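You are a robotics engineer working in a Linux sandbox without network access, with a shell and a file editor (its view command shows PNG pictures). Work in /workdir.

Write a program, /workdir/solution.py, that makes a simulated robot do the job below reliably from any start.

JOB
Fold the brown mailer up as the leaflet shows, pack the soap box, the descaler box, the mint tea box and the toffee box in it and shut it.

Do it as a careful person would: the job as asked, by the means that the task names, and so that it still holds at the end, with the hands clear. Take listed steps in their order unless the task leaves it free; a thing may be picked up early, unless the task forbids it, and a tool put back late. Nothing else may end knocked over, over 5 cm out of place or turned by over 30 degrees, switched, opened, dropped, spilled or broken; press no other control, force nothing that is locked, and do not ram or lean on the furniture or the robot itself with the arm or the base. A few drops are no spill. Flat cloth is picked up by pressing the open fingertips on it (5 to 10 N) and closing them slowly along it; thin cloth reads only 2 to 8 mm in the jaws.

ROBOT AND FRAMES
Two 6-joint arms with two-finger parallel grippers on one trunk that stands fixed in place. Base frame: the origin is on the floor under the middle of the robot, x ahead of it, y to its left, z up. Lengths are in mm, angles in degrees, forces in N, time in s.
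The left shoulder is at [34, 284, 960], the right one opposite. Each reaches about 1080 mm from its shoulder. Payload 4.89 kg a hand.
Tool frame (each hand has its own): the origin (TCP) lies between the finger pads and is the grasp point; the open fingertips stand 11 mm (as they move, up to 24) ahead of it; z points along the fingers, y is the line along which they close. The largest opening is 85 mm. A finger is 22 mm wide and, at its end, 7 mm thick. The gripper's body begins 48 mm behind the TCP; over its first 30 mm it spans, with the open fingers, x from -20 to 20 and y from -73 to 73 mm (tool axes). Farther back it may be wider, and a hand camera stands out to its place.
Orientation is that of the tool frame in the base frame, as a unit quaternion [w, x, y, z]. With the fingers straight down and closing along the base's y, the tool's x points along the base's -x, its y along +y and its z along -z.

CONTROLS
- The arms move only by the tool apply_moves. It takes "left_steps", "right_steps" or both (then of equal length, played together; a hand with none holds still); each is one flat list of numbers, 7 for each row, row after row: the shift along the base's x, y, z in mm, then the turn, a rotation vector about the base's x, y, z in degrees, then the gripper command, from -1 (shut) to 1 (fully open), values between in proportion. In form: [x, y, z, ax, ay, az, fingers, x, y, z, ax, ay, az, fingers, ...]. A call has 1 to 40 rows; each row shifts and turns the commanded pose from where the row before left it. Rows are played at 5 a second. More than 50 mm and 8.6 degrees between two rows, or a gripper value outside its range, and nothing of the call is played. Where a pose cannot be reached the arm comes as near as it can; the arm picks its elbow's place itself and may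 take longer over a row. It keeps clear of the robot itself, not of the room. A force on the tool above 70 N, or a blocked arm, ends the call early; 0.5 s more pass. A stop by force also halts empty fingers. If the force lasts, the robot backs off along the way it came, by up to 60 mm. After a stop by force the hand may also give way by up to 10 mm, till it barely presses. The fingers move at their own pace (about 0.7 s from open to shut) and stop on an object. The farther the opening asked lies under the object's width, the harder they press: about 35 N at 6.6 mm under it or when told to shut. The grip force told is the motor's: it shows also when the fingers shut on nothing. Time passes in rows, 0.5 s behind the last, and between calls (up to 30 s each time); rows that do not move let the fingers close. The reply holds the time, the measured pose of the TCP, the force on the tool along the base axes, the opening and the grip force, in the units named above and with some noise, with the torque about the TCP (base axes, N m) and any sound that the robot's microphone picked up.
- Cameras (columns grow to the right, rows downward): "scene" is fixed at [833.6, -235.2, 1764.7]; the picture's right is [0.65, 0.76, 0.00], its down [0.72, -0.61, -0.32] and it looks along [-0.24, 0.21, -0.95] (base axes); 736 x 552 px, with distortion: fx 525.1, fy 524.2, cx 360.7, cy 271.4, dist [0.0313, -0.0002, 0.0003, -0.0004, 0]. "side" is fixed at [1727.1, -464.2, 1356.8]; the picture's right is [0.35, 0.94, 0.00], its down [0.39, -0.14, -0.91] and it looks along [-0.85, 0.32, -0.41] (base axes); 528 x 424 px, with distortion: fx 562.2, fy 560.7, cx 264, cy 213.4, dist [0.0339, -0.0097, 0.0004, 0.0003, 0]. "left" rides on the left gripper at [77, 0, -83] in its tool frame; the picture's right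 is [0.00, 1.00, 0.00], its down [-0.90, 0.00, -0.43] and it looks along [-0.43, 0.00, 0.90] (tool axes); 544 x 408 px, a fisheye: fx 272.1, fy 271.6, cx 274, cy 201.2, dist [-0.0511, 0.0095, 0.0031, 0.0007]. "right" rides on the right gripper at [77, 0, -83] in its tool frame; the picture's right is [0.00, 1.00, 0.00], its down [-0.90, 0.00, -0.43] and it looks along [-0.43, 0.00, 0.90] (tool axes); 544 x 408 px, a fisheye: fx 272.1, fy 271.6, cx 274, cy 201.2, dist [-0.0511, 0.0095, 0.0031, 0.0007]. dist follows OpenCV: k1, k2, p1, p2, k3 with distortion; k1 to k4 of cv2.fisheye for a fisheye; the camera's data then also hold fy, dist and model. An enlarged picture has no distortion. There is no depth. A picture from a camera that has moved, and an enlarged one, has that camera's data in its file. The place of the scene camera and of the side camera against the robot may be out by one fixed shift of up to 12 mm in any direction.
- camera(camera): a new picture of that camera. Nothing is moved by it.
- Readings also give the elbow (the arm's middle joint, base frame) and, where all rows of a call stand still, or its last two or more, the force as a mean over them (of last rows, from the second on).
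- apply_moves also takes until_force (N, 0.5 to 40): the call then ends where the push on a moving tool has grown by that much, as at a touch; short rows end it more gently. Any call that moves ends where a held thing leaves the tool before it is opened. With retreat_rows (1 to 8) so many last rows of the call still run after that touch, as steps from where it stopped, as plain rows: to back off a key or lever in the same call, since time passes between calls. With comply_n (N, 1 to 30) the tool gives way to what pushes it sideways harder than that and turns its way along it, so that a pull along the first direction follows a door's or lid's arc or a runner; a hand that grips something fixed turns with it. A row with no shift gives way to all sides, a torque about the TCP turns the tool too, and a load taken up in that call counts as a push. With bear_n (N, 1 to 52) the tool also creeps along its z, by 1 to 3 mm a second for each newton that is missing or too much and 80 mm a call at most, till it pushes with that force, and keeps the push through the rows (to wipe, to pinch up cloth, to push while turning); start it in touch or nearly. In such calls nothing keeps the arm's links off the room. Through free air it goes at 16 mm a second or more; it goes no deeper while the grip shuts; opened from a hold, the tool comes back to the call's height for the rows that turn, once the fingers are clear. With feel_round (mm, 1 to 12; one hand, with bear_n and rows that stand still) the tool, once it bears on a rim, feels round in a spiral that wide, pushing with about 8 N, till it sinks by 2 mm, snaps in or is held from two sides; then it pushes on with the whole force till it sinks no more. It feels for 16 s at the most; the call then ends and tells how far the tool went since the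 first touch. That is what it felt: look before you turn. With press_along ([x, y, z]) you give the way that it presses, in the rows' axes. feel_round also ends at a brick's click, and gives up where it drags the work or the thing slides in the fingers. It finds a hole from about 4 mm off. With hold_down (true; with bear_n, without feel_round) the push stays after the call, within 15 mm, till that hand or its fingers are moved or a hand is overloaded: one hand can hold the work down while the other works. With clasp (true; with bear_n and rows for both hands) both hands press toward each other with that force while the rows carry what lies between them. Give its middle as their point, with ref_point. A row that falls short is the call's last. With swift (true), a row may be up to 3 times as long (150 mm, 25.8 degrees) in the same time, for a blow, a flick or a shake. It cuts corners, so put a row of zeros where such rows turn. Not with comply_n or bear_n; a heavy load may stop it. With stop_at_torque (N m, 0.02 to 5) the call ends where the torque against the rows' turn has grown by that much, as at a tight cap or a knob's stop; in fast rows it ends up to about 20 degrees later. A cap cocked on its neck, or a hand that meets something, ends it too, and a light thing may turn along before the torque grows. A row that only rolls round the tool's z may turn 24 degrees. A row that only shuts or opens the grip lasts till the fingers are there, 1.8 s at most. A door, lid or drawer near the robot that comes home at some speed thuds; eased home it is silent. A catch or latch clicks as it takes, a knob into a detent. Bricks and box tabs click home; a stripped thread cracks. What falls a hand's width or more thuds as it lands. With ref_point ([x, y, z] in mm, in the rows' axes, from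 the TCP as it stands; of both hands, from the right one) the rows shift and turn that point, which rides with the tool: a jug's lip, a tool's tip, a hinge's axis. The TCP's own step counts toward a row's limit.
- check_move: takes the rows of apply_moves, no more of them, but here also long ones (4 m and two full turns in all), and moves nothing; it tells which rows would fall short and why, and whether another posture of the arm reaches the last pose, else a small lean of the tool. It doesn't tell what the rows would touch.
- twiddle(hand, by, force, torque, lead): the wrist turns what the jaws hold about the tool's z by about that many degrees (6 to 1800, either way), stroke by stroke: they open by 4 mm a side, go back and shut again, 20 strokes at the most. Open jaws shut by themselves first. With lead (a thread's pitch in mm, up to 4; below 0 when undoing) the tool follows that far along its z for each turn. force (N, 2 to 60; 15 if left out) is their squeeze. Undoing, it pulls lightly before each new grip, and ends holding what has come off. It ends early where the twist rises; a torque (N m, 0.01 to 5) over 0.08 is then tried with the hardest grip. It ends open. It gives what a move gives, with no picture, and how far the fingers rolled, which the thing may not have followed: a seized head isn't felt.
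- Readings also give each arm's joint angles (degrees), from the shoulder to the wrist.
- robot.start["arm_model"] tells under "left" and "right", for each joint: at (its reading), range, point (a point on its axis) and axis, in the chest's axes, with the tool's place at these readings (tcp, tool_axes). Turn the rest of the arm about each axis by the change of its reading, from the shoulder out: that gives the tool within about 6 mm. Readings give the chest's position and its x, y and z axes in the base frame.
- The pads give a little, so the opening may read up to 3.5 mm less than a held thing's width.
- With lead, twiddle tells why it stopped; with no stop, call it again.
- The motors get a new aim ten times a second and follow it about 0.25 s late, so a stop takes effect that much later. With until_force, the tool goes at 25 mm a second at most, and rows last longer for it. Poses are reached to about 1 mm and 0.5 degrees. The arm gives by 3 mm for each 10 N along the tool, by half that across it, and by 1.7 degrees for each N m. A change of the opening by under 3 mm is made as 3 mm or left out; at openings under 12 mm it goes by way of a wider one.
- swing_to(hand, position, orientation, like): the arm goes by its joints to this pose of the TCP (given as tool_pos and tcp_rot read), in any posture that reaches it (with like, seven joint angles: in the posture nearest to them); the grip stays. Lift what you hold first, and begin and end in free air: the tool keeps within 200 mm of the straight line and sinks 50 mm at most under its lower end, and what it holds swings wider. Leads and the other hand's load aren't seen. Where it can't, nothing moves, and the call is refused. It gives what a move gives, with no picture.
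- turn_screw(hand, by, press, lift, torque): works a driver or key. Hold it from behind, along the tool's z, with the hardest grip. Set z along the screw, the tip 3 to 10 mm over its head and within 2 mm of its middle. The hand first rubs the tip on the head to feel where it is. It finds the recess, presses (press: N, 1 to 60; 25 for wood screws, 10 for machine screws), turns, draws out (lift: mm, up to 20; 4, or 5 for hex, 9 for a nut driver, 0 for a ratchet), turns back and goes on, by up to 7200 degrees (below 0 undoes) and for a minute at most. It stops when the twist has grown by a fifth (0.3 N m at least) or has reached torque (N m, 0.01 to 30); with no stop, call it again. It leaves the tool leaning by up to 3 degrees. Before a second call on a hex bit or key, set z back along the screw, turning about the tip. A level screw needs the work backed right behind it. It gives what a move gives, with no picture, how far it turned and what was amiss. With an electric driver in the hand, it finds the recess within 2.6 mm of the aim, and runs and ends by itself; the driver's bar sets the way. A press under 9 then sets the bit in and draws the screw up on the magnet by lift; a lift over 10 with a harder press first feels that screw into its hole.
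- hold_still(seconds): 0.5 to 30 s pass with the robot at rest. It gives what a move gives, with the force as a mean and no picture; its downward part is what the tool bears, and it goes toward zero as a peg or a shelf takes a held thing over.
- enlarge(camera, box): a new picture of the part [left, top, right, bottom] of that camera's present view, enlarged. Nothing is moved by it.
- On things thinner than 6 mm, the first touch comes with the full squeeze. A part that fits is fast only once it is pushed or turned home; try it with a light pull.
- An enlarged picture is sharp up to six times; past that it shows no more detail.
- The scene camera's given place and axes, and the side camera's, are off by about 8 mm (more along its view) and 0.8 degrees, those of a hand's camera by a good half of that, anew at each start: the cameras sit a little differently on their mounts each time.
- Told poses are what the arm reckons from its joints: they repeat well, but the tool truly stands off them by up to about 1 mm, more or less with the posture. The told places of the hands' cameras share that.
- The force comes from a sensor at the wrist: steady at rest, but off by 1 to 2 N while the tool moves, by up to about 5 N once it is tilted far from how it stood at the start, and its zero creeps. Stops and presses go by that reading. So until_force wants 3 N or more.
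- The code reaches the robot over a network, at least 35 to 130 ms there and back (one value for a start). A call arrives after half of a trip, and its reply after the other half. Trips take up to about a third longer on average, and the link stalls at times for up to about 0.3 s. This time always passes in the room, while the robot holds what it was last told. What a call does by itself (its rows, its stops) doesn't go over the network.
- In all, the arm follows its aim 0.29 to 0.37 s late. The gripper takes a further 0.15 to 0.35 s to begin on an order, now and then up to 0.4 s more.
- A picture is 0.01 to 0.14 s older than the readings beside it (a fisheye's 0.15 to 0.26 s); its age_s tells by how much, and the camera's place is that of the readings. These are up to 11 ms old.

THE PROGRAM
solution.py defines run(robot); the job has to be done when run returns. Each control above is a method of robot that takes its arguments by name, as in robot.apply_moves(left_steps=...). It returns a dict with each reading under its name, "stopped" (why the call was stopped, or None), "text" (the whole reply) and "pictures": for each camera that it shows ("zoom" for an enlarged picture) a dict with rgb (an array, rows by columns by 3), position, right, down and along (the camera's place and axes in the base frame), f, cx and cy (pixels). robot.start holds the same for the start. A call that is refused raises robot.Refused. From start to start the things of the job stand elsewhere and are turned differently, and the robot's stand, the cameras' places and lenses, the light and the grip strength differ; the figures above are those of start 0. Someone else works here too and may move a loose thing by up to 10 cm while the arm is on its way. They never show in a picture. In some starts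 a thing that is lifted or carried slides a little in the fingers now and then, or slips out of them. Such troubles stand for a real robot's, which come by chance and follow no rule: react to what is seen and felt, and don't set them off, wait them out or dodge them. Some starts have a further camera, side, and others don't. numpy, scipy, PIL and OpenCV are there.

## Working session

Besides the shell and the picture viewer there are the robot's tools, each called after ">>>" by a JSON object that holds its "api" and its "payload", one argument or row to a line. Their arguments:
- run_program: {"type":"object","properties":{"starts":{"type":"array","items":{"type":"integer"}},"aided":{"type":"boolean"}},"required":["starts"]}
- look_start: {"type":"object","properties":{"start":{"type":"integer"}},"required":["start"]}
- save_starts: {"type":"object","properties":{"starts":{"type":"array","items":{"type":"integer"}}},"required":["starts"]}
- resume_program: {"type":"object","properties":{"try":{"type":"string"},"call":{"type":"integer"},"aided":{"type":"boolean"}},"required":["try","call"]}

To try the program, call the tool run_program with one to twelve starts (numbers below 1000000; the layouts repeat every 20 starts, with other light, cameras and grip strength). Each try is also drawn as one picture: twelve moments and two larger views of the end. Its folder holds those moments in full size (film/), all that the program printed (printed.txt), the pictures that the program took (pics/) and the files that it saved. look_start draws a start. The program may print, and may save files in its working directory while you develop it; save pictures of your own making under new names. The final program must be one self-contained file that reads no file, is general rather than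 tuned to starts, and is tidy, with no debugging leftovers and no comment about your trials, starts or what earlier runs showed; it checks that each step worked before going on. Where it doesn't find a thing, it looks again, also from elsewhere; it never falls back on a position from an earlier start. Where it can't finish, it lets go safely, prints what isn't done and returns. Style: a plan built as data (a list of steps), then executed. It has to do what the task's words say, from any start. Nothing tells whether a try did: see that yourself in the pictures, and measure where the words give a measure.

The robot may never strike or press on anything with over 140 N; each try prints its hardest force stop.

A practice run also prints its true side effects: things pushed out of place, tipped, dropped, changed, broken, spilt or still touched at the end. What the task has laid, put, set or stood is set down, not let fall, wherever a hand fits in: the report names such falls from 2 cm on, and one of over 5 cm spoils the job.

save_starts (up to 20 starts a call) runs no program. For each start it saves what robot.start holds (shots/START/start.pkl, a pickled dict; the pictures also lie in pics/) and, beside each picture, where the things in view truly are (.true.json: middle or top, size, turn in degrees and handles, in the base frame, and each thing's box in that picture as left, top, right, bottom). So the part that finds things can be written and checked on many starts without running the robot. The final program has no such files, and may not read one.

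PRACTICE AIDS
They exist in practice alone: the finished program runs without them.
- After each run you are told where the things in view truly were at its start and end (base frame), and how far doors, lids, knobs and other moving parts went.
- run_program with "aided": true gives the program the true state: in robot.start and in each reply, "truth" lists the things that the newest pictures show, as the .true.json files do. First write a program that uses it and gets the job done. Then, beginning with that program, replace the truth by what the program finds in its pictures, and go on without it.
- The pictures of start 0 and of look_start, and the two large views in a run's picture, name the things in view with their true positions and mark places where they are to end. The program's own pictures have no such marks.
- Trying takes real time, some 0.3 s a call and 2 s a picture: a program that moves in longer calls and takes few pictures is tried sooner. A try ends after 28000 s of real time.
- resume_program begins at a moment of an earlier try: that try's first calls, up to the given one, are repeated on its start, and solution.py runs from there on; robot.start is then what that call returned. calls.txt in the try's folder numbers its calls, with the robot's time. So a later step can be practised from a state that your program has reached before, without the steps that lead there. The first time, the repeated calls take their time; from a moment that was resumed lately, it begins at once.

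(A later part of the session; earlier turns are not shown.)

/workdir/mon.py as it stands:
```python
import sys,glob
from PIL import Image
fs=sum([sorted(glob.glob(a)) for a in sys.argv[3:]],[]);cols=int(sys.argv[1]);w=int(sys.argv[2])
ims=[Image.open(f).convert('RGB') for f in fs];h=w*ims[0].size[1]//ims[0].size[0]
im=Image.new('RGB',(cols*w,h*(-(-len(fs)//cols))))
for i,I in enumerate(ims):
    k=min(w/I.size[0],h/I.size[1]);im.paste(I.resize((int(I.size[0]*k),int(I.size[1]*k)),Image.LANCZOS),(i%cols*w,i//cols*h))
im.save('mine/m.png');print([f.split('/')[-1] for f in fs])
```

View /workdir/runs/064_start146/film.png

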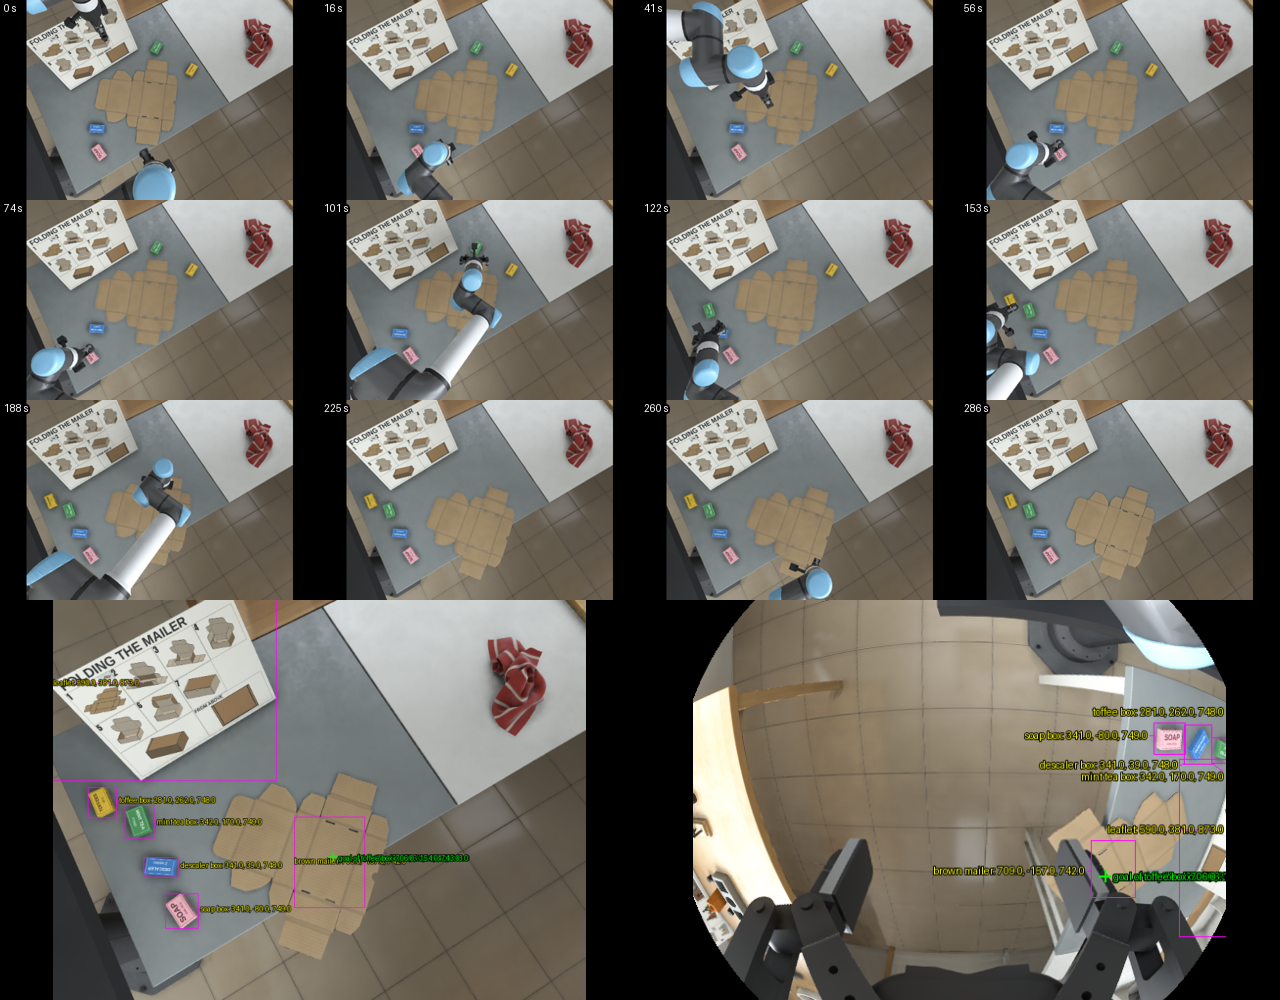

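```bash
cd /workdir
cat see.py push.py; ls runs/064_start146/pics | tail -40 | tr '\n' ' '; tail -50 runs/064_start146/calls.txt | tr '\n' ';'
```

```text
# ---------------------------------------------------------------- seeing

CAMERAS = ('scene',) + HANDS
LOOSE = {'x': 20, 'y': 20, 'yaw': 8}
REACHES = 24, 24, 16, 16, 10, 10, 7, 7, 5, 5    # how far off edges are sought in each round of a fit, in pixels
SQUARE_TO = np.array([[0, -1], [1, 0]])


def lookup(image, pixels):
    pixels = np.float32(np.clip(pixels, -9, 9999))
    return cv2.remap(image, pixels[..., 0], pixels[..., 1], cv2.INTER_LINEAR)


def paint(image, pixels, value):
    cv2.fillPoly(image, [np.int32(np.clip(pixels, -3000, 3000) * 8)], value, shift=3)


def footprint(solids):
    mask = np.zeros(GRID.shape[:2], np.uint8)
    for solid in solids:
        paint(mask, cv2.convexHull(np.float32((solid[:, :2] - GRID[0, 0])[:, ::-1] / CELL)), 1)
    return mask > 0


def distance_from(mask):
    """Each cell's distance in mm from the nearest marked cell."""
    return cv2.distanceTransform(np.uint8(mask == 0), cv2.DIST_L2, 5) * CELL


class View:
    """One picture, with its tones taken against the table's and with the arms and the floor masked."""

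    def __init__(self, camera, picture, mounts, arms, table, focus):
        self.camera, self.picture, self.mounts = camera, picture, mounts
        self.place = np.array(picture['position'], float)
        self.axes = np.array([picture[axis] for axis in ('right', 'down', 'along')], float)
        red, green, blue = np.log(cv2.GaussianBlur(np.float32(picture['rgb']), (0, 0), 0.7) + 4).transpose(2, 0, 1)
        self.tones = np.dstack([red - green, green - blue, (red + green + blue) / 3])
        self.bare_of_arms = np.ones_like(red)
        for ball, pixel in zip(arms, self.pixels(arms[:, :3])):
            size = (ball[3] + 6) / np.linalg.norm(ball[:3] - self.place)
            if size < 0.7 and (ball[:3] - self.place) @ self.axes[2] > 20:
                cv2.circle(self.bare_of_arms, tuple(map(int, pixel)), int(1.2 * picture['f'] * np.arcsin(size)), 0, -1)
        self.clear = self.bare_of_arms.copy()
        if table.measured:
            floor = np.array(rectangle(-300, 1700, table.right - 1000, table.right + 3))
            paint(self.clear, self.pixels(table.points(np.vstack(np.linspace(floor, np.roll(floor, -1, 0), 80, axis=1)))), 0)
        grey = self.table_tone(table, focus)
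        self.tones -= grey
        self.headroom = max(np.log(250) - grey[2], 0.2)

    def pixels(self, points, mounts=None):
        """Where points show. `mounts` holds, by camera and axis, how far each camera sits off its told place."""
        picture, mount = self.picture, [(mounts or self.mounts)[self.camera, i] for i in range(6)]
        x, y, z = np.moveaxis(((points - self.place) @ self.axes.T - mount[:3]) @ turn(mount[3:]), -1, 0)
        k = picture['dist'] if picture.get('model') else np.zeros(5)
        if picture.get('model') == 'fisheye':
            aside = np.hypot(x, y) + 1e-9
            angle = np.arctan2(aside, z)
            gain = angle * np.polyval([*k[::-1], 1], np.minimum(angle, 1.3) ** 2) / aside
            u, v = x * gain, y * gain
        else:
            x, y = x / np.maximum(z, 1), y / np.maximum(z, 1)
            r2 = np.minimum(x * x + y * y, 2)
            gain = 1 + k[0] * r2 + k[1] * r2 ** 2 + k[4] * r2 ** 3 + 2 * (k[2] * y + k[3] * x)
            u, v = x * gain + k[3] * r2, y * gain + k[2] * r2
        return np.stack([picture['f'] * u + picture['cx'], picture.get('fy', picture['f']) * v + picture['cy']], -1)

    def table_tone(self, table, focus):
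        """The tone of the table near the focus: of all that is greyish there, that which is least brown."""
        plan = GRID[::3, ::3][table.inside(GRID[::3, ::3]) > 10]
        pixels = self.pixels(table.points(plan[np.argsort(np.linalg.norm(plan - focus, axis=1))]))[None]
        tones = lookup(self.tones, pixels)[lookup(self.clear, pixels) == 1]
        greys = tones[(np.abs(tones - (0, 0.02, 4.9)) < (0.2, 0.2, 1)).all(1)]
        if len(greys) < 10:
            return np.median(self.tones, (0, 1))
        warmth = greys[:, :2].sum(1)
        return np.median(greys[warmth < np.percentile(warmth, 20) + 0.18][:400], 0)

    def likeness(self, colour):
        """From 1 where the picture has this colour to -1 where it has another; 0 where it is masked."""
        red, green, light = self.tones.transpose(2, 0, 1)
        if colour == WHITE:
            like = np.minimum(10 * (light + 2 * np.minimum(red + green, 0.08)) - 2, 0.4 - 2 * self.likeness(BROWN))
        elif colour == YELLOW:      # under glare only its hue tells it from the card
            ratio = (red + 1j * green) / complex(*colour)
            like = 6 * (ratio.real - 1.9 * np.abs(ratio.imag) + 0.22 * np.minimum(light, 0.25) - 0.275)
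        else:
            ratio = (red + 1j * green) / complex(*colour)
            if colour == PINK:      # it washes out in a bright picture
                ratio += 1.5 * np.maximum(light / self.headroom - 0.4, 0)
            like = 2 * (np.minimum(ratio.real, 1) - np.maximum(np.abs(ratio.imag) - 0.15, 0)) - 1
        return np.float32(np.clip(like, -1, 1) * self.clear)

    def shows(self, colour, points):
        return lookup(self.likeness(colour), self.pixels(points)[None]).mean() > 0

    def rim(self, solids):
        """Points round the solids' silhouette, as blends of their corners, and the way out there in the picture."""
        corners = np.vstack(solids)
        pick, first = np.eye(len(corners)), 0
        covered, blends, normals = np.zeros_like(self.clear), [], []
        for solid in solids:
            rays = (solid - self.place) @ self.axes.T
            rays /= np.linalg.norm(rays, axis=1)[:, None]
            ahead = unit(rays.mean(0))
            right = unit(np.cross([0, 1, 0], ahead))
            flat = rays @ np.c_[right, np.cross(ahead, right)] / np.maximum(rays @ ahead, 0.05)[:, None]
            hull = cv2.convexHull(np.float32(flat * 1000), returnPoints=False).ravel() + first
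            first += len(solid)
            ends = np.roll(hull, -1)
            counts = np.int32(np.linalg.norm(corners[ends] - corners[hull], axis=1) / 4) + 1
            share = np.concatenate([np.arange(count) / count for count in counts])
            along = np.repeat(pick[ends] - pick[hull], counts, 0)
            blend = np.repeat(pick[hull], counts, 0) + share[:, None] * along
            pixels = self.pixels(blend @ corners)
            paint(covered, pixels, 1)
            normal = (self.pixels((blend + along / 100) @ corners) - pixels) @ SQUARE_TO
            blends.append(blend[share > 0])
            normals.append((normal / (np.hypot(*normal.T)[:, None] + 1e-12))[share > 0])
        blend, normal = np.vstack(blends), np.vstack(normals)
        beside = self.pixels(blend @ corners)[:, None] + np.array([-5, 2.5, 5])[:, None] * normal[:, None]
        free = ((lookup(covered, beside) > 0.5) == (True, False, False)).all(1) & (lookup(self.clear, beside) == 1).all(1)
        spacing = 4 * self.picture['f'] / np.linalg.norm(corners - self.place, axis=1).mean()
        distinct = np.unique(np.round(beside[free, 1] / spacing), axis=0, return_index=True)[1]
        return blend[free][distinct], normal[free][distinct]


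def edge_offsets(likeness, pixels, normals, reach):
    """How far along each normal the colour ends, in pixels; NaN where there is no clean edge within reach."""
    steps = np.arange(-reach - 4, reach + 5)
    profile = lookup(likeness, pixels[:, None] + steps[:, None] * normals[:, None])
    runs = np.lib.stride_tricks.sliding_window_view(profile, 8, axis=1)
    clean = (runs[..., 3] > 0) & (runs[..., 4] <= 0) & (runs[..., :3].mean(2) > 0.2) & (runs[..., 5:].mean(2) < -0.3)
    offsets = np.where(clean, steps[3:-4] + runs[..., 3] / np.maximum(runs[..., 3] - runs[..., 4], 1e-6), np.inf)
    nearest = offsets[np.arange(len(pixels)), np.abs(offsets).argmin(1)]
    return np.where(np.isfinite(nearest), nearest, np.nan)


def fit(thing, guess, views, table, spreads, reaches=REACHES):
    """Draws the thing's silhouette onto the edges in the views by changing the values named in `spreads`, each
    within about its spread. Gives the values, the number of rim points on an edge and the number in view."""
    values, keys, spread = dict(guess), list(spreads), np.array(list(spreads.values()), float)
    start, likenesses = np.array([values[key] for key in keys]), [view.likeness(thing.colour) for view in views]
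    for reach in reaches:
        trials = [values] + [{**values, key: values[key] + 0.05} for key in keys]
        solids = [thing.solids(trial, table) for trial in trials]
        corners = [np.vstack(each) for each in solids]
        now = np.array([values[key] for key in keys])
        stiffness, pull, matched, total = np.diag(spread ** -2), (start - now) / spread ** 2, 0, 0
        for view, likeness in zip(views, likenesses):
            blend, normals = view.rim(solids[0])
            if not len(blend):
                continue
            pixels = np.array([view.pixels(blend @ each, trial) for each, trial in zip(corners, trials)])
            offsets = edge_offsets(likeness, pixels[0], normals, reach)
            seen = np.isfinite(offsets)
            slack = 1 + view.picture['f'] / np.linalg.norm(blend[seen] @ corners[0] - view.place, axis=1)
            slopes = ((pixels[1:] - pixels[0]) * normals).sum(2)[:, seen] / 0.05
            weights = 1 / ((reach - 5) ** 2 / 2 + slack ** 2 + 4 * offsets[seen] ** 2)
            stiffness += slopes * weights @ slopes.T
            pull += slopes * weights @ offsets[seen]
            matched, total = matched + np.sum(np.abs(offsets[seen]) < 1.4 * slack), total + len(blend)
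        values.update(zip(keys, now + np.linalg.solve(stiffness, pull)))
    return {key: values[key] for key in keys}, matched, total


def search(thing, state, view, table):
    """The place on the table at which the thing's silhouette covers its colour best."""
    plan = lookup(view.likeness(thing.colour), view.pixels(table.points(GRID)))
    allowed = table.inside(GRID) > (thing.inset if table.measured else -200)

    def best_cover(near, yaw):
        solids = thing.solids({**state, 'x': near[0], 'y': near[1], 'yaw': yaw}, table)
        shadows = [view.place[:2] + ray[:, :2] * (table.level - view.place[2]) / np.minimum(ray[:, 2:], -20) - near
                   for ray in (solid - view.place for solid in solids)]
        half = min(int(np.abs(np.vstack(shadows)).max() / CELL) + 8, 140)
        inside = np.zeros((2 * half + 1,) * 2, np.float32)
        for shadow in shadows:
            paint(inside, cv2.convexHull(np.float32(shadow[:, ::-1] / CELL + half)), 1)
        around = cv2.dilate(inside, np.ones((11, 11))) - inside
        pattern = inside / (inside.sum() + 1) - around / (around.sum() + 1)
        scores = cv2.filter2D(plan, -1, pattern, borderType=cv2.BORDER_CONSTANT)[allowed]
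        return scores.max(), *GRID[allowed][scores.argmax()], yaw

    place = thing.place if thing.state else GRID[allowed].mean(0)
    yaws = [yaw for yaw in thing.yaws if not thing.state or abs(wrap(yaw - place[2])) <= 90]
    for _ in range(2):      # a tall thing's silhouette depends on where it stands
        _, *place = max(best_cover(np.array(place[:2]), yaw) for yaw in yaws)
    return dict(zip(LOOSE, place))


def plainness(view, frame, panel, folds):
    """The share of a panel's cut edges that the picture shows sharply where these crease angles would put them."""
    _, crease, out, flat = PANELS[panel]
    count = len(flat) // 2
    corners = frame.out(panel_corners(panel, folds)).reshape(2, count, 3).mean(0)
    depths, sharp = (flat[:count, :2] - crease) @ out, []
    for i in range(count):
        length = np.linalg.norm(corners[i] - corners[i - 1])
        if max(depths[i - 1], depths[i]) > 1 and length > 18:
            pixels = view.pixels(np.linspace(corners[i - 1], corners[i], int(length / 2)))
            across = pixels[:, None] + np.arange(-4, 5)[:, None] * (unit(pixels[-1] - pixels[0]) @ SQUARE_TO)
            light = lookup(view.tones, across)[lookup(view.bare_of_arms, across).min(1) == 1][..., 2]
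            sharp += list(np.abs(light[:, 3:] - light[:, :-3]).max(1) > 0.15)
    return np.mean(sharp) if len(sharp) > 15 else np.nan


class Eyes:
    def __init__(self, arms, table):
        self.arms, self.table, self.views = arms, table, {}
        self.mounts = {(camera, axis): 0 for camera in CAMERAS for axis in range(6)}
        self.overview = None

    def look(self, cameras, thing=None):
        """New views; with a thing, that of the scene camera is enlarged round it."""
        robot, focus = self.arms.robot, thing.place[:2] if thing else (650, 0)
        self.arms.call('hold_still', seconds=0.5)
        for camera in cameras:
            picture = None
            if camera == 'scene' and thing:
                pixels = self.overview.pixels(np.vstack(thing.solids(thing.state, self.table)))
                size = np.array(self.overview.clear.shape[::-1])
                box = [*np.clip(pixels.min(0) - 50, 0, size - 60), *np.clip(pixels.max(0) + 50, 60, size)]
                picture = robot.enlarge(camera=camera, box=[int(edge) for edge in box])['pictures']['zoom']
            self.views[camera] = View(camera, picture or robot.camera(camera=camera)['pictures'][camera],
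                                      self.mounts, self.arms.shape(), self.table, focus)
            if camera == 'scene' and not thing:
                self.overview = self.views[camera]
        return [self.views[camera] for camera in cameras]

    def find(self, thing, views, spreads=LOOSE, share=0.6, trust=0):
        """Finds the thing near its last place, else anywhere in the views. Tells whether that share of its rim fits.
        A share that is less by `trust` will do where it fits at the very place that was expected."""
        best, tries = (0, {}), [(None, {}, REACHES), (None, {}, REACHES[4:])] if thing.state else []
        for view, posture, reaches in tries + [(view, posture, REACHES) for posture in thing.postures for view in views]:
            if best[0] >= max(share, 0.8 if view else 0.9):
                break
            guess = {**thing.state, 'z': 0, **posture}
            guess.update(search(thing, guess, view, self.table) if view else {})
            values, matched, total = fit(thing, {**self.mounts, **guess}, views, self.table, spreads, reaches)
            credit = -0.1 if view else trust * all(abs(values[key] - guess[key]) < 4 for key in LOOSE)
            best = max(best, (matched / max(total, 33) + credit, {**posture, **values}), key=lambda each: each[0])
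        thing.lost = best[0] < share
        for key, value in ({} if thing.lost else best[1]).items():
            (self.mounts if key in self.mounts else thing.state)[key] = value
        return not thing.lost

    def bare_table(self):
        """1 for the cells in which the last overview shows the table's own grey, -1 for others, 0 for hidden ones."""
        pixels = self.overview.pixels(self.table.points(GRID))
        grey = (np.abs(lookup(self.overview.tones, pixels)) < (0.05, 0.05, 0.36)).all(2)
        return np.where(grey, 1, -1) * (lookup(self.overview.bare_of_arms, pixels) == 1)

    def measure_table(self, mailer):
        """Finds the table's right and near edges in the last overview."""
        table, xs, ys = self.table, GRID[:, 0, 0], GRID[0, :, 1]
        top = np.where(footprint(mailer.solids(mailer.state, table)), 1, self.bare_table())

        def beginning(votes, places):
            climb = np.cumsum(np.where(votes > 0, 1, -1))
            end = np.argmax(climb - np.minimum.accumulate(climb))
            return places[np.argmin(climb[:end + 1])] + CELL / 2
        table.right = beginning(top[(xs > table.near) & (xs < table.far)].sum(0), ys)
        table.near = beginning(top[:, (ys > table.right) & (ys < table.right + TABLE_SIZE[1] / 2)].sum(1), xs)
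        table.far, table.left, table.measured = table.near + TABLE_SIZE[0], table.right + TABLE_SIZE[1], True


# ---------------------------------------------------------------- sliding the flat mailer to the table's edge

BALANCE, GYRATION = (0, 50), 165    # the flat mailer's centre of mass and the radius of its friction
SKIM = 0.7                          # the fingertips' height as they push
OUTLINE = np.array([complex(s * x, y) for s in (-1, 1) for x, y in (
    (50, -119), (124, -115), (149, -101), (227, -53), (227, 0), (227, 53), (149, 101), (138, 171), (138, 210), (72, 288))])

# The shut fingers fit these nooks of the outline, and can push there in these directions.
NOOKS = (((156, -71.5), (95, 115, 135, 155, 175)), ((156, 71.5), (185, 205, 225, 245, 265)),
         ((94.5, 239), (195, 220, 245)))
PUSHES = np.array([(s * x, y, 90 + s * (way - 90), length) for s in (-1, 1) for (x, y), ways in NOOKS
                   for way in ways for length in (14, 28, 44, 62, 82, 105, 130)])


def heading(angle):
    return np.exp(1j * np.radians(angle))


def as_pairs(numbers):
    return np.stack([numbers.real, numbers.imag], -1)


def laid(places, points):
    """Points of the pattern, as complex numbers, with the mailer at these places."""
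    return places[..., :1] + 1j * places[..., 1:2] + heading(places[..., 2:]) * points


def pushed(places, pushes, part=1):
    """Where a push takes the flat mailer, by the usual model of slow sliding."""
    x, y, way, length = np.moveaxis(pushes, -1, 0)
    spin = np.degrees(((x - BALANCE[0]) * sin(way) - (y - BALANCE[1]) * cos(way)) * length * part / GYRATION ** 2)
    yaw, balance = places[..., 2], complex(*BALANCE)
    middle = laid(places, balance)[..., 0] + length * part * np.sinc(spin / 360) * heading(yaw + way + spin / 2)
    origin = middle - heading(yaw + spin) * balance
    return np.stack([origin.real, origin.imag, yaw + spin], -1)


def misfit(job, places):
    """Under 1 where the front wall's right end juts out over the table's edge and both arms can work on it."""
    off = places - (650, job.table.right + 60, -50)
    return np.linalg.norm([off[..., 0] / 65, off[..., 1] / 27, wrap(off[..., 2]) / 21], axis=0)


def leaflet_gap(job, points):
    local = (points - complex(*job.leaflet.place[:2])) / heading(job.leaflet.place[2])
    return np.maximum(np.abs(local.real) - LEAFLET[1, 0], LEAFLET[1, 1] - local.imag)


def hazard(job, places, boxes):
    """A cost for each push's place: near the leaflet, on a box, too far off the table, or the nook out of reach."""
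    rim, nook = laid(places, OUTLINE), laid(places, PUSHES[:, :1] + 1j * PUSHES[:, 1:2])[..., 0]
    support = job.table.inside(as_pairs(laid(places, complex(*BALANCE))[..., 0]))
    stretch = np.abs(nook - complex(*job.arms.bodies['right'].foot[:2]))
    shortfalls = [30 - leaflet_gap(job, rim).min(-1), 75 - support, 50 - leaflet_gap(job, nook), stretch - 880]
    shortfalls += [(60 - np.abs(rim - complex(*box.place[:2])).min(-1)) / 10 for box in boxes]
    return np.maximum(shortfalls, 0).sum(0) / 6


def push_way(place, push):
    """The right hand's poses for a push: down beside the nook, along with the mailer, back a little and up."""
    x, y, way, length = push
    nook = complex(x, y)
    clear = nook + 9 * complex(np.sign(x), np.sign(y))
    places = [pushed(place, push, part) for part in np.linspace(0, 1, 7)]
    roll = 180 + wrap(places[3][2] - 90, 180) - places[3][2]
    stops = [(place, clear, 70), (place, clear, SKIM), *[(each, nook, SKIM) for each in places],
             (places[-1], nook - 4 * heading(way), SKIM), (places[-1], clear, 70)]
    return [to(*as_pairs(laid(each, point))[0], z, each[2] + roll, (0, 0), 0) for each, point, z in stops]


def plan_pushes(job, boxes):
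    """The cheapest series of pushes that a beam search finds, of those whose first push the right hand can make."""
    start = job.mailer.place
    places, costs, series, options = start[None], np.zeros(1), [[]], []
    for _ in range(6):
        ends = pushed(places[:, None], PUSHES)
        spent = costs[:, None] + 0.3 + PUSHES[:, 3] / 500
        spent += sum(hazard(job, pushed(places[:, None], PUSHES, part), boxes) for part in (0.1, 0.55, 1))
        totals = spent + np.maximum(misfit(job, ends), 0.3)
        order = np.argsort(totals, axis=None)
        distinct = np.unique(np.round(ends.reshape(-1, 3)[order] / (20, 20, 8)), axis=0, return_index=True)[1]
        best = np.unravel_index(order[np.sort(distinct)[:80]], totals.shape)
        places, costs, series = ends[best], spent[best], [series[i] + [j] for i, j in zip(*best)]
        options += zip(totals[best], series)
    barred = set()
    for _, pushes in sorted(options):
        if pushes[0] not in barred and job.work_at().free('right', *push_way(start, PUSHES[pushes[0]])):
            return PUSHES[pushes]
        barred.add(pushes[0])
    raise Failed('no way to push the mailer')


def slide_to_edge(job):
    job.go_home('left')
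    for _ in range(14):
        x, y, _ = job.table.frame(job.mailer.place).out([*BALANCE, 0])
        job.work_at().travel({'right': to(min(x, 750), min(y - 30, 50), 220, 220, (0, 0), 0)})
        job.locate(['right'])
        place = job.mailer.place
        if misfit(job, place) < 1:
            return
        push = plan_pushes(job, job.boxes.values())[0]
        job.work_at().travel({'right': push_way(place, push)[0]})
        job.locate(['right'])
        if np.abs(wrap(job.mailer.place - place)).max() < 6:
            _, down, *along, up = push_way(job.mailer.place, push)
            job.work_at().go('right', raised(down, 12))
            job.arms.go('right', raised(down, 4), down, *along, pace=12)
            job.arms.go('right', up)
            job.mailer.place = pushed(job.mailer.place, push)
    raise Failed('the mailer does not slide into place')
095_right.json 095_right.png 098_right.json 098_right.png 110_right.json 110_right.png 114_right.json 114_right.png 118_right.json 118_right.png 125_right.json 125_right.png 128_right.json 128_right.png 135_right.json 135_right.png 139_right.json 139_right.png 146_right.json 146_right.png 149_right.json 149_right.png 155_scene.json 155_scene.png 158_right.json 158_right.png 162_right.json 162_right.png 167_scene.json 167_scene.png 170_right.json 170_right.png 173_right.json 173_right.png 179_scene.json 179_scene.png 182_right.json 182_right.png 185_right.json 185_right.png 110 194.7 s hold_still;111 194.7 s camera;112 199.0 s apply_moves;113 200.1 s hold_still;114 200.1 s camera;115 201.5 s apply_moves;116 204.3 s apply_moves;117 205.4 s apply_moves;118 210.1 s apply_moves;119 211.1 s hold_still;120 211.2 s camera;121 216.2 s apply_moves;122 217.3 s hold_still;123 217.4 s camera;124 219.2 s apply_moves;125 220.7 s apply_moves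;126 224.7 s apply_moves;127 225.7 s hold_still;128 225.8 s camera;129 230.2 s apply_moves;130 231.3 s hold_still;131 231.4 s camera;132 236.8 s apply_moves;133 237.8 s hold_still;134 237.9 s camera;135 239.7 s apply_moves;136 241.2 s apply_moves;137 245.2 s apply_moves;138 246.2 s hold_still;139 246.3 s camera;140 250.7 s apply_moves;141 251.8 s hold_still;142 251.8 s camera;143 257.1 s apply_moves;144 258.2 s hold_still;145 258.3 s camera;146 260.1 s apply_moves;147 261.6 s apply_moves;148 265.6 s apply_moves;149 266.7 s hold_still;150 266.8 s camera;151 271.2 s apply_moves;152 272.2 s hold_still;153 272.3 s camera;154 277.6 s apply_moves;155 278.7 s hold_still;156 278.8 s camera;157 280.7 s apply_moves;158 282.2 s apply_moves;159 286.2 s apply_moves;
```

```bash
cd /workdir/runs/064_start146/pics && cd /workdir && python mon.py 4 400 $(for n in 125 128 135 139 146 149 158 162; do echo runs/064_start146/pics/${n}_right.png; done); cat dev.py | head -120
```

```text
['125_right.png', '128_right.png', '135_right.png', '139_right.png', '146_right.png', '149_right.png', '158_right.png', '162_right.png']


import builtins, traceback, json
STOP=99;STATE=None;BEGIN=0;EXTRA=None
def log(*a):
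    with open('log.txt','a') as f: builtins.print(*a,file=f)
def print(*a): log('!!',*a);builtins.print(*a)
class Count:
    def __init__(s,r):
        s._r=r;s.n=0;s.T={};s.start=dict(r.start);s.Refused=r.Refused;s.see(r.start)
        s.start.setdefault('arm_model',{'left':{'point':[[60,420,0]]},'right':{'point':[[60,-420,0]]}});s.start.setdefault('chest position',[0,0,960])
    def see(s,r):
        for t in r.get('truth') or []: s.T[t['name'].replace('brown mailer ','').replace('brown ','')]={**t,'n':s.n}
        for l in r['text'].split('\n'):
            if re.search('sound|heard|click|thud|microph',l): log('   #%d <%s>'%(s.n,l[:100]))
        if r.get('stopped') and not re.search('grown|grew|touch|changed by as much',r['stopped']): log('   #%d STOP'%s.n,r['stopped'][:110])
    def __getattr__(s,k):
        def f(**kw):
            s.n+=1;r=getattr(s._r,k)(**kw);s.see(r)
            if 'short' in r['text'] and k!='check_move': log('  SHORT',s.n,[l for l in r['text'].split('\n') if 'short' in l][0][:200])
            return r
        return f
fm=lambda v,p='%.0f':'('+' '.join(p%x for x in v)+')'
ab=lambda k:''.join(w[0] for w in k.split()) if ' ' in k else k
def overlay(name,thing,state,views,table):
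    ims=[]
    for v in views:
        I=np.ascontiguousarray(v.picture['rgb'][...,::-1]).copy();I[v.clear==0]=I[v.clear==0]//2+20;so=thing.solids(state,table);b,n=v.rim(so)
        if len(b):
            p=v.pixels(b@np.vstack(so),state);o=edge_offsets(v.likeness(thing.colour),p,n,5)
            for q,e in zip(p,o): cv2.circle(I,tuple(np.int32(q*8).tolist()),8,(0,255,0) if abs(e)<1.5 else (0,255,255) if abs(e)<3 else (0,0,255),-1,shift=3)
        k=min(544/I.shape[1],408/I.shape[0]);I=cv2.resize(I,None,fx=k,fy=k,interpolation=cv2.INTER_AREA)[:408,:544];J=np.zeros((408,544,3),np.uint8);J[:I.shape[0],:I.shape[1]]=I;ims.append(J)
    cv2.imwrite(name,np.hstack(ims))
def run(robot,run0=run):
    global fit,attempt,check_folds,PLAN,plainness
    r=Count(robot);fit0,attempt0,feel0,init0,es0,cf0=fit,attempt,Arms.feel,Job.__init__,plainness,check_folds;J=[];ES={}
    def fit(thing,guess,views,table,spreads,*a):
        val,m,t=fit0(thing,guess,views,table,spreads,*a);q=r.T.get(thing.name);p=np.array([{**guess,**val}[k] for k in LOOSE]);o=''
        if q: e=p-np.r_[q['centre'][:2],q['yaw']];e[2]=wrap(e[2],180);o='err'+fm(e,'%.1f')+('?' if r.n-q['n']>4 else '')+(' tilt%d'%q['tilt'] if q['tilt']>1 else '')
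        if 'z' in val: o+=' z=%.1f'%val['z']+('/%.1f'%(q['centre'][2]-748.75) if q else '')
        for k in val:
            if k in PANELS and k not in J[0].locked:
                tr=r.T.get(k,{}).get('now')
                if tr is None or abs(tr-val[k])>5 or k=='lid' and val[k]>40: o+=' %s=%.0f'%(ab(k),val[k])+('' if tr is None else '/%.0f'%tr)
        log('   #%d'%r.n,thing.name[:6],''.join(v.camera[0] for v in views),'%d/%d'%(m,t),fm(p),o);overlay('o%03d_%s.jpg'%(r.n,thing.name[:4]),thing,{**guess,**val},views,table)
        return val,m,t
    def plainness(v,f,panel,folds): x=es0(v,f,panel,folds);ES.setdefault(panel,[]).append(x);return x
    def check_folds(*a):
        try: cf0(*a)
        finally:
            for k,c in ES.items(): log('   es',ab(k),'%.2f/%.2f'%(np.max(c[:9]),np.max(c[9:])),'true',*[r.T.get(q,{}).get('now') for q in a[1]])
            ES.clear()
    def feel(s,hand,*a,**k): z=feel0(s,hand,*a,**k);log('   #%d feel %s %.1f open %.1f'%(r.n,hand[0],z,s.opening(hand)));return z
    def init(j,rb):
        init0(j,rb);J.append(j)
        if STATE:
            S=STATE;r.n=S['n'];vars(j.table).update(S['table']);j.eyes.mounts.update(zip(j.eyes.mounts,S['mounts']));j.holder,j.inset,j.locked=S['holder'],S['inset'],set(S['locked']);j.folds=S.get('folds') or {k:(90 if k in j.locked else 0 if k in('lid','tuck flap') and abs(v)<9 else v) for k,v in S['things']['mailer'].items() if k in PANELS}
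            for th in(j.mailer,j.leaflet,*j.boxes.values()): th.state.update(S['things'][th.name])
            for h in HANDS: j.arms.aim[h]=np.array(S['aim'][h])
            c=j.table.frame(j.leaflet.place).out(LEAFLET);j.arms.obstacles=np.vstack([balls(*e,3,22) for e in np.linspace(c[:2],c[2:],17)]);j.eyes.look(['scene'])
    def attempt(j,title,*a):
        i=[p[0] for p in FULL].index(title) if title!='extra' else 99;log('%d %s  #%d t%.0f'%(i,title,r.n,j.arms.reading['clock']));ok=attempt0(j,title,*a)
        if ok: json.dump({'n':r.n,'table':vars(j.table),'mounts':list(j.eyes.mounts.values()),'holder':j.holder,'folds':j.folds,'inset':j.inset,'locked':list(j.locked),'aim':{h:list(j.arms.aim[h]) for h in HANDS},'things':{t.name:t.state for t in(j.mailer,j.leaflet,*j.boxes.values())}},open('state%d.json'%(i+1),'w'),default=float)
        return ok
    Arms.feel,Job.__init__=feel,init;FULL=PLAN;PLAN=PLAN[BEGIN:STOP]+([('extra',EXTRA)] if EXTRA else [])
    try: run0(r)
    except Exception: log(traceback.format_exc());raise
    log('END #%d t%.0f'%(r.n,J[0].arms.reading['clock']))
```

View /workdir/mine/m.png

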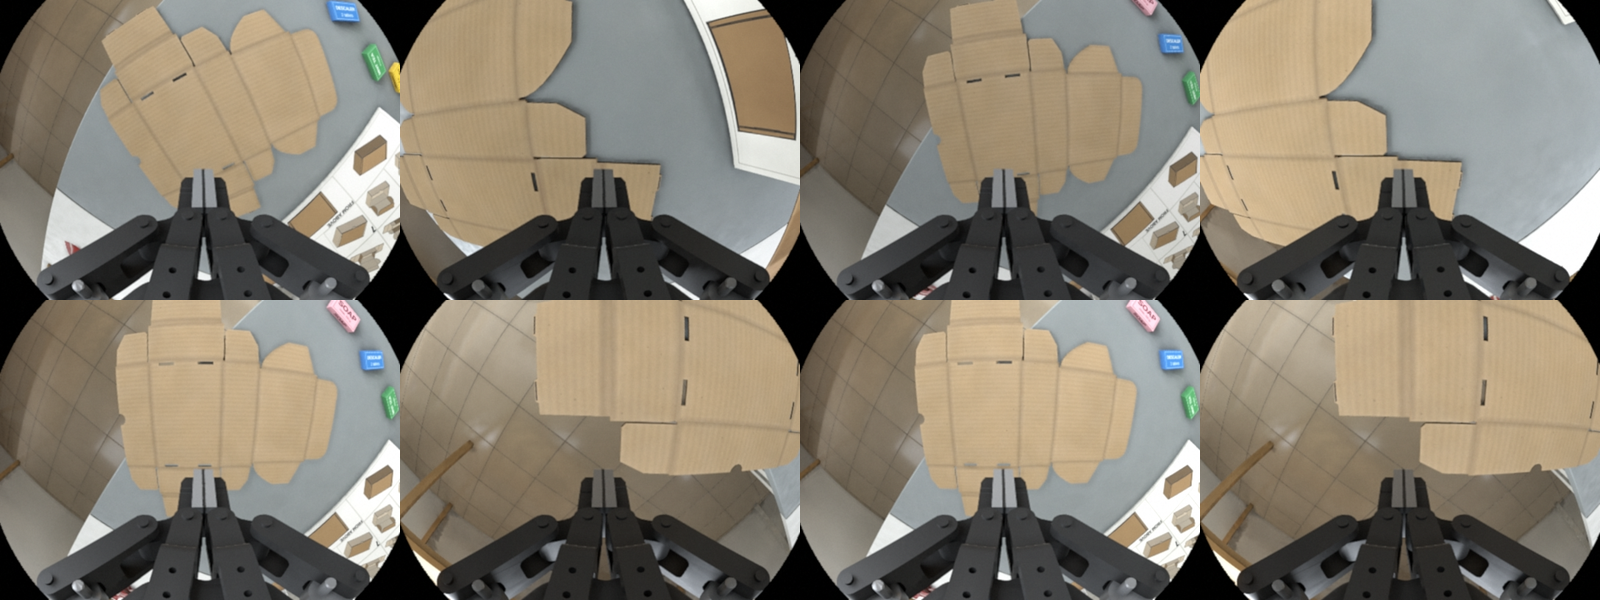

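```bash
cd /workdir && cat fold.py; sed -n '/^class Table/,$p' things.py; grep -B14 -A12 'side wall is not' runs/058_start125/log.txt | cut -c1-170; echo; grep -B8 -A8 'not in the jaws' runs/058_start130/log.txt | cut -c1-170
```

```text
# ---------------------------------------------------------------- holding the mailer

def aside(s):
    """Where the hand of side s waits and watches."""
    return to(210 * s, -30, 130, 270 + 65 * s, (10 * s, 0), 0)


def press_down(job, x, y, lean, jaws=0, force=30, cameras=CAMERAS):
    """The left hand holds the flat card down on the table at this point."""
    arms, over = job.arms, to(x, y, 110, 180, (-lean, 0), jaws)
    arms.travel({'left': over}, 60)
    job.check_unmoved(cameras)
    arms.go('left', raised(over, -50), to(z=18))
    arms.feel('left', 22, 5, 5)
    arms.bear('left', force)
    job.locate(cameras)
    if np.linalg.norm(arms.tip('left') - (x, y, 3)) > 10:
        raise Failed('the left hand has missed the card')


def hold_front_wall(job, s):
    """The hand of side s pinches the front wall upright and, if need be, slides the mailer to its station."""
    arms, hand, other = job.work_at(job.mailer.place), HAND_OF[s], HAND_OF[-s]
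    if job.holder != hand:
        y, jaws = (-59, 30) if job.holder else (-66, 44)
        over = to(62 * s, y, 130, 270 + 90 * s, (12 * s, 0), jaws)
        arms.travel({HAND_OF[side]: aside(side) for side in SIDE if HAND_OF[side] != job.holder})
        if not job.holder:
            job.locate()
            arms.move({other: [aside(-s)], hand: [aside(s), over]})
            job.locate()
        arms.go(hand, over, to(z=34))
        arms.go(hand, to(y=-59, jaws=20), to(jaws=0), rest=4, pace=10)
        if not 1 < arms.opening(hand) < 8:
            raise Failed('the front wall is not in the jaws')
        release_front_wall(job)
        job.holder = hand
        job.expect({'front wall': 90})
        job.locate()
    if (np.abs(job.mailer.place - job.station()) > (10, 7, 3)).any():
        there = job.table.frame(job.station())
        arms.move({each: [arms.frame.pose_into(there.pose_out(arms.pose(each)))] for each in HANDS}, pace=12)
        job.mailer.place = job.station()
        job.locate()
    return arms


def release_front_wall(job):
    for s, hand in HAND_OF.items():
        if job.holder == hand:
            job.work_at(job.mailer.place).jaws(hand, 24)
            job.holder = None
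            job.arms.travel({hand: aside(s)})


def check_folds(job, angles, carried=None):
    """Checks that the panels, or the one that they carry along, no longer show best where they lay unfolded."""
    job.expect(angles)
    frame = job.locate().frame
    for panel, angle in angles.items():
        folded, flat = [np.max([plainness(job.eyes.views['scene'], frame, carried or panel, {**job.mailer.state, panel: a})
                                for a in range(middle - 12, middle + 13, 3)]) for middle in (angle, 0)]
        if folded < 0.6 * flat:
            job.expect({panel: 0})
            raise Failed('the %s has not stayed folded' % panel)


# ---------------------------------------------------------------- folding the tray
# Card springs back by nearly half, so each crease is bent far past square and held there for a while.

def behind(panel, folds, x, y, az, lean, gap=0):
    """The pose at which the shut fingertips touch a panel's outer face at the pattern's point x, y."""
    axes, shift = placing(panel, folds)
    tool = tool_axes(to(az=az, lean=lean))
    push = axes[:, 2] @ tool
    corner = np.array([11, 7, 0]) * np.tanh(5 * push)
    depth = max(11 * abs(push[0]) + 7 * abs(push[1]), 7.5 * abs(push[0]) + 13 * abs(push[1]) - 6.5 * push[2])
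    point = shift + axes @ [x, y, -HALF - gap - depth + corner @ push]
    return to(*point - tool @ corner, az, lean, 0)


def fold_front_wall(job):
    """The right fingers come up under the end of the wall that juts out over the table's edge."""
    def push(a, out=48):
        lean = np.interp(a, (90, 130), (15, 0)), np.interp(a, (40, 120), (-30, -12))
        return behind('front wall', {'front wall': a}, np.interp(a, (30, 110), (80, 45)), -59 - out, 270, lean)
    slide_to_edge(job)
    arms = job.work_at(job.mailer.place)
    arms.travel({'right': to(80, -150, 110, 270, (15, -30), 0)})
    press_down(job, -10, 22, 25)
    arms.go('right', to(80, -150, 60), to(z=-14), to(y=-122))
    arms.go('right', *[push(a, 53) for a in (10, 30, 50)], *map(push, (70, 90, 110, 125, 138, 150)), pace=10, rest=35)
    arms.go('right', *map(push, (125, 100, 75, 60)), to(z=100), pace=15)
    job.expect({'left front ear': -9, 'right front ear': -9})
    arms.travel({hand: aside(s) for s, hand in HAND_OF.items()})
    check_folds(job, {'front wall': 82})


def under_lid(a):
    """The slanted fingers lie under the right edge of the tuck flap, with the lid raised by this angle."""
    return to(72, 70 + 186 * cos(a), 186 * sin(a) - 26, 270, (50, max(0, a - 70) / 3), 0)


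def fold_back_wall(job):
    """The right fingers raise the wall by way of the lid, and then crease it from behind."""
    def push(a):
        return behind('back wall', {'back wall': a}, -30, 109, 340, (0, np.interp(a, (100, 150), (25, 10))))
    arms = hold_front_wall(job, 1)
    release_front_wall(job)
    press_down(job, -10, 22, 25)
    arms.go('right', to(170, -60, 110, 270, (20, 0)), to(130, 256, 50, lean=(50, 0)), to(z=-40))
    arms.go('right', *map(under_lid, range(-3, 70, 6)), pace=25, rest=10)
    arms.go('right', *map(under_lid, range(63, 26, -6)), pace=25)
    job.expect({'back wall': 26, 'lid': 0, 'tuck flap': 0})
    press_down(job, -185, 0, 15, 85, 40, ['scene', 'left'])
    arms.go('right', *map(under_lid, range(27, 125, 6)), pace=25, rest=5)
    arms.go('right', *map(under_lid, range(117, 40, -6)), pace=25)
    arms.go('right', to(y=240, z=80, lean=(30, 10)), to(-30, 220, 50, 340, (0, 18)), to(y=170, z=30, lean=(0, 25)))
    job.expect({'back wall': 84, 'left back ear': -8, 'right back ear': -8})
    arms.go('right', to(y=115, z=42), *map(push, (90, 110, 125, 138, 147, 154)), pace=10, rest=35)
    arms.go('right', *map(push, (138, 125, 100, 75)), to(y=130), pace=15)
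    arms.go('right', to(200, 130, 60, lean=(5, 10)))
    arms.travel({hand: aside(s) for s, hand in HAND_OF.items()})
    check_folds(job, {'back wall': 84}, 'tuck flap')


# How the hand stands as it folds an ear: the ear's angles, and for these the hand's roll, its lean outward, its lean
# to the back and its height.
EAR_STANCES = {'back': ((0, 30, 60, 90, 130, 165), (90, 90, 70, 40, 0, 0), (26, 25, 23, 17, 8, 10),
                        (0, -10, -15, -16, -20, -24), (32, 28, 16, 14, 14, 14)),
               'front': ((0, 40, 90, 130), (0, 0, 0, 0), (8, 12, 14, 10), (-14, -8, -3, 3), (14, 14, 14, 14))}


def fold_ears(job, s):
    arms, hand = hold_front_wall(job, -s), HAND_OF[s]
    for wall, t in (('back', 1), ('front', -1)):
        ear, (angles, *stances) = '%s %s ear' % (SIDE[s], wall), EAR_STANCES[wall]

        def push(a, gap=0):
            roll, outward, back, height = [np.interp(a, angles, stance) for stance in stances]
            return behind(ear, {wall + ' wall': 87 - 2 * t, ear: a}, s * np.interp(a, (0, 90), (141.8, 132.8)),
                          t * (59 + height), 270 + s * roll, (s * outward, back), gap)
        first = push(-18, 8)
        arms.go(hand, to(172 * s, None, None, first[3], first[4:6]), to(y=first[1], z=60), first)
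        arms.go(hand, *map(push, range(0, 141, 20)), push(155), pace=15, rest=15)
        arms.go(hand, *map(push, (140, 115, 90, 65)), pace=20)
        arms.go(hand, to(145 * s, 15 * t), to(160 * s, 10 * t, 50, lean=(8 * s, -12)))
    arms.travel({hand: aside(s)})
    job.expect({'back wall': 79})
    check_folds(job, {'%s %s ear' % (SIDE[s], wall): 85 for wall in EAR_STANCES})


def fold_outer_wall(job, s, tilt):
    """The fingers lift the side flap by its edge. Where it lies on the table, the holding hand tips the tray first."""
    def under(a, tip=0):
        x, z = 196.2 * cos(tip) - 98.1 + 125.7 * cos(a), 196.2 * sin(tip) + 125.7 * sin(a)
        lean = np.interp(a, (5, 65), (35, 0))
        return to(s * (x - 20 * sin(lean) + 13 * cos(lean)), -31, z - 20 * cos(lean) - 13 * sin(lean),
                  270, (s * lean, lean / 3), 0)

    def tipped(tip):
        return swung(level, np.array([-98.1 * s, 0, 0]), [0, -s * tip, 0])
    arms, hand, other = hold_front_wall(job, -s), HAND_OF[s], HAND_OF[-s]
    level, first = arms.pose(other), under(tilt - 4, tilt)
    arms.travel({hand: to(first[0] + 25 * s, first[1], 130, first[3], first[4:6], 0)})
    arms.go(other, *map(tipped, np.linspace(0, tilt, 5)), pace=12)
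    arms.go(hand, to(z=first[2]), first, pace=25)
    steps = np.linspace([tilt, tilt], [45, 0], 6)
    arms.move({hand: [under(*step) for step in steps], other: [tipped(tip) for _, tip in steps]}, pace=12)
    arms.go(hand, *map(under, range(50, 91, 10)), under(94), pace=25, rest=15)
    arms.go(hand, *map(under, (80, 65, 50, 38)))
    arms.travel({hand: aside(s)})
    check_folds(job, {SIDE[s] + ' outer wall': 46}, SIDE[s] + ' inner wall')


def across(s, x, z, jaws, lean=0):
    """The jaws stand across the wall of side s, the inner fingertip at this place."""
    return to(s * (x + jaws / 2 * cos(lean)), -3, z - jaws / 2 * sin(lean), 270, (s * lean, -5), jaws)


def roll_inner_wall(job, s):
    """The inner finger wipes the wall over while the outer one backs it; a sliding pinch locks its tabs."""
    def go(*places, **options):
        arms.go(hand, *[across(s, *place) for place in places], **options)
    job.inset = SUPPORTED if s > 0 else OVERHUNG
    arms, hand = hold_front_wall(job, -s), HAND_OF[s]
    walls = [SIDE[s] + part for part in (' outer wall', ' wall top', ' inner wall')]
    # A nudge on the lid's wing stands the back wall upright, so that its ear lies low enough.
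    arms.go(hand, to(185 * s, 0, 135, 270 + 90 * s, (15 * s, 0), 0), to(y=145), to(126 * s))
    arms.go(hand, to(y=62), to(y=100), pace=15)
    arms.go(hand, to(185 * s), to(y=0))
    if walls[2] in job.folds:   # rolled before and sprung open: the outer finger gathers it in
        go((110, 135, 80, 30), (100, 80, 80, 30))
        go((70, 72, 40, 30), (82, 63, 24, 25), pace=4)
    else:
        go((222, 130, 0), (222, 45, 0))
        go((200, 68, 0), (174, 88, 0), (143, 100, 0), (111, 104, 0), pace=20)
        go((90, 100, 20, 5), (82, 90, 28), (85, 74, 28), pace=6)
    job.expect(dict(zip(walls, (54, 52, 66))))
    go((87, 59, 28), pace=3, rest=8)
    go((82, 56, 25), (81, 51, 22), (80, 47, 22), pace=1.5, rest=5)
    go((78, 42, 25), (68, 20, 34, -3), (72, 14, 34, -7), pace=8)
    go((77, 15, 28, -6), pace=2, rest=1)
    arms.clicks = 0
    for pinch in (7, 4):
        if arms.clicks < 2:
            go((82, 17, 22, -4), (86, 19, 16, -2), (94.7 - pinch / 2, 21, pinch), pace=1.5, rest=5)
            if not 5 < arms.opening(hand) < 14:
                raise Failed('the side wall is not in the jaws')
            arms.shift(hand, z=-14, pace=2)
            arms.jaws(hand, 20)
    arms.go(hand, to(z=85), to(jaws=0), rest=3)
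    if not 61 < arms.feel(hand, 25) < 70:
        raise Failed('the side wall does not stand')
    arms.bear(hand, 8)
    arms.bear(hand, 25)
    arms.travel({hand: aside(s)})
    if arms.clicks < 2:
        raise Failed('the tabs have not clicked home')
    job.locked.update(walls, TRAY, ['%s %s ear' % (SIDE[s], wall) for wall in EAR_STANCES])
    job.expect(dict.fromkeys(job.locked, 90))
class Table:
    """The table's top. Until it is measured, it is taken as a strip at the usual height before the robot."""

    def __init__(self):
        self.level, self.measured = 740, False
        self.near, self.far, self.right, self.left = 350, 1000, -170, 120

    def frame(self, place=(0, 0, 0)):
        return Frame([place[0], place[1], self.level], place[2])

    def points(self, plan):
        return np.concatenate([plan, np.full((*np.shape(plan)[:-1], 1), self.level)], -1)

    def inside(self, plan):
        """How far these points lie within the edges."""
        return np.minimum(plan - (self.near, self.right), (self.far, self.left) - plan).min(-1)
   #255 mailer slr 186/192 (591 -206 -92) err(-3.3 0.0 -0.9)
   es riw 0.47/0.26 true 46.5
13 fold the left outer wall up  #255 t453
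   #264 mailer slr 232/233 (592 -207 -92) err(0.3 -1.3 0.3)
   #275 mailer slr 170/172 (593 -208 -92) err(0.6 -1.6 -0.6)
   es liw 0.70/0.09 true 46.5
14 roll the left inner wall over and lock it  #275 t487
   #288 <heard: click, click>
   #290 feel l 65.6 open 0.0
15 roll the right inner wall over and lock it  #293 t534
   #302 mailer slr 128/151 (592 -207 -91) err(-0.6 -2.4 -0.3) lid=-4/1
   #302 mailer slr 125/148 (592 -207 -91) err(-1.2 -2.3 -0.3) lid=-4/1
   #307 mailer slr 187/199 (598 -136 -90) err(2.8 -1.5 -0.4)
   #315 STOP stopped in row 17 (right hand): the held thing left the tool; the commanded pose is now the measured one
!! Trying to roll the right inner wall over and lock it: the side wall is not in the jaws
15 roll the right inner wall over and lock it  #325 t599
   #330 mailer slr 171/183 (598 -135 -90) err(1.8 -0.7 -0.0) rwt=52/57 riw=66/36
   #335 mailer slr 236/242 (596 -135 -90) err(-0.3 -0.9 -0.0) rwt=52/57 riw=66/36
   #341 mailer slr 176/196 (598 -135 -90) err(1.9 -2.0 0.4) rwt=52/57 riw=66/36
   #341 mailer slr 178/197 (598 -135 -90) err(1.9 -2.0 0.4) rwt=52/57 riw=66/36
   #348 STOP stopped in row 15 (right hand): the held thing left the tool; the commanded pose is now the measured one
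   #354 <heard: click, click>
   #357 feel r 65.3 open 0.0
16 pack the soap box  #360 t663
   #366 soap b r 54/54 (399 58 122) err(-1.1 -0.7 0.6) z=-0.1/0.2
   #369 soap b r 46/46 (399 58 121) err(-0.9 -0.6 0.3) z=-0.2/0.2
   #376 mailer sr 188/196 (598 -134 -90) err(2.2 -1.4 0.4)

   #61 mint t r 52/52 (866 146 64) err(-0.8 -1.1 -0.2)
   #64 mint t r 48/48 (866 146 64) err(-0.9 -1.0 -0.2)
   #69 feel r 3.4 open 43.2
   #74 mint t r 55/55 (300 120 64) err(-0.6 -0.1 -0.4)
7 put the toffee box ready  #74 t127
   #77 toffee r 51/51 (1005 90 75) err(0.3 0.1 -0.2)
   #80 toffee r 53/53 (1005 90 75) err(0.1 0.3 -0.2)
   #84 STOP stopped in row 6 (right hand): the held thing left the tool; the commanded pose is now the measured one
!! Trying to put the toffee box ready: the toffee box is not in the jaws
7 put the toffee box ready  #90 t161
   #92 toffee s 0/55 (1005 90 75) err(58.1 31.3 12.8)
   #92 toffee s 0/55 (1005 90 75) err(58.1 31.3 12.8)
   #92 toffee s 50/50 (944 57 62) err(-2.6 -1.6 -0.4)
   #95 toffee r 48/48 (946 59 62) err(-1.0 -0.1 -0.1)
   #98 toffee r 44/44 (946 58 62) err(-1.5 -0.8 -0.2)
   #103 feel r 11.8 open 40.0
   #108 toffee r 48/48 (380 -179 80) err(-0.0 -0.7 -0.5)
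```

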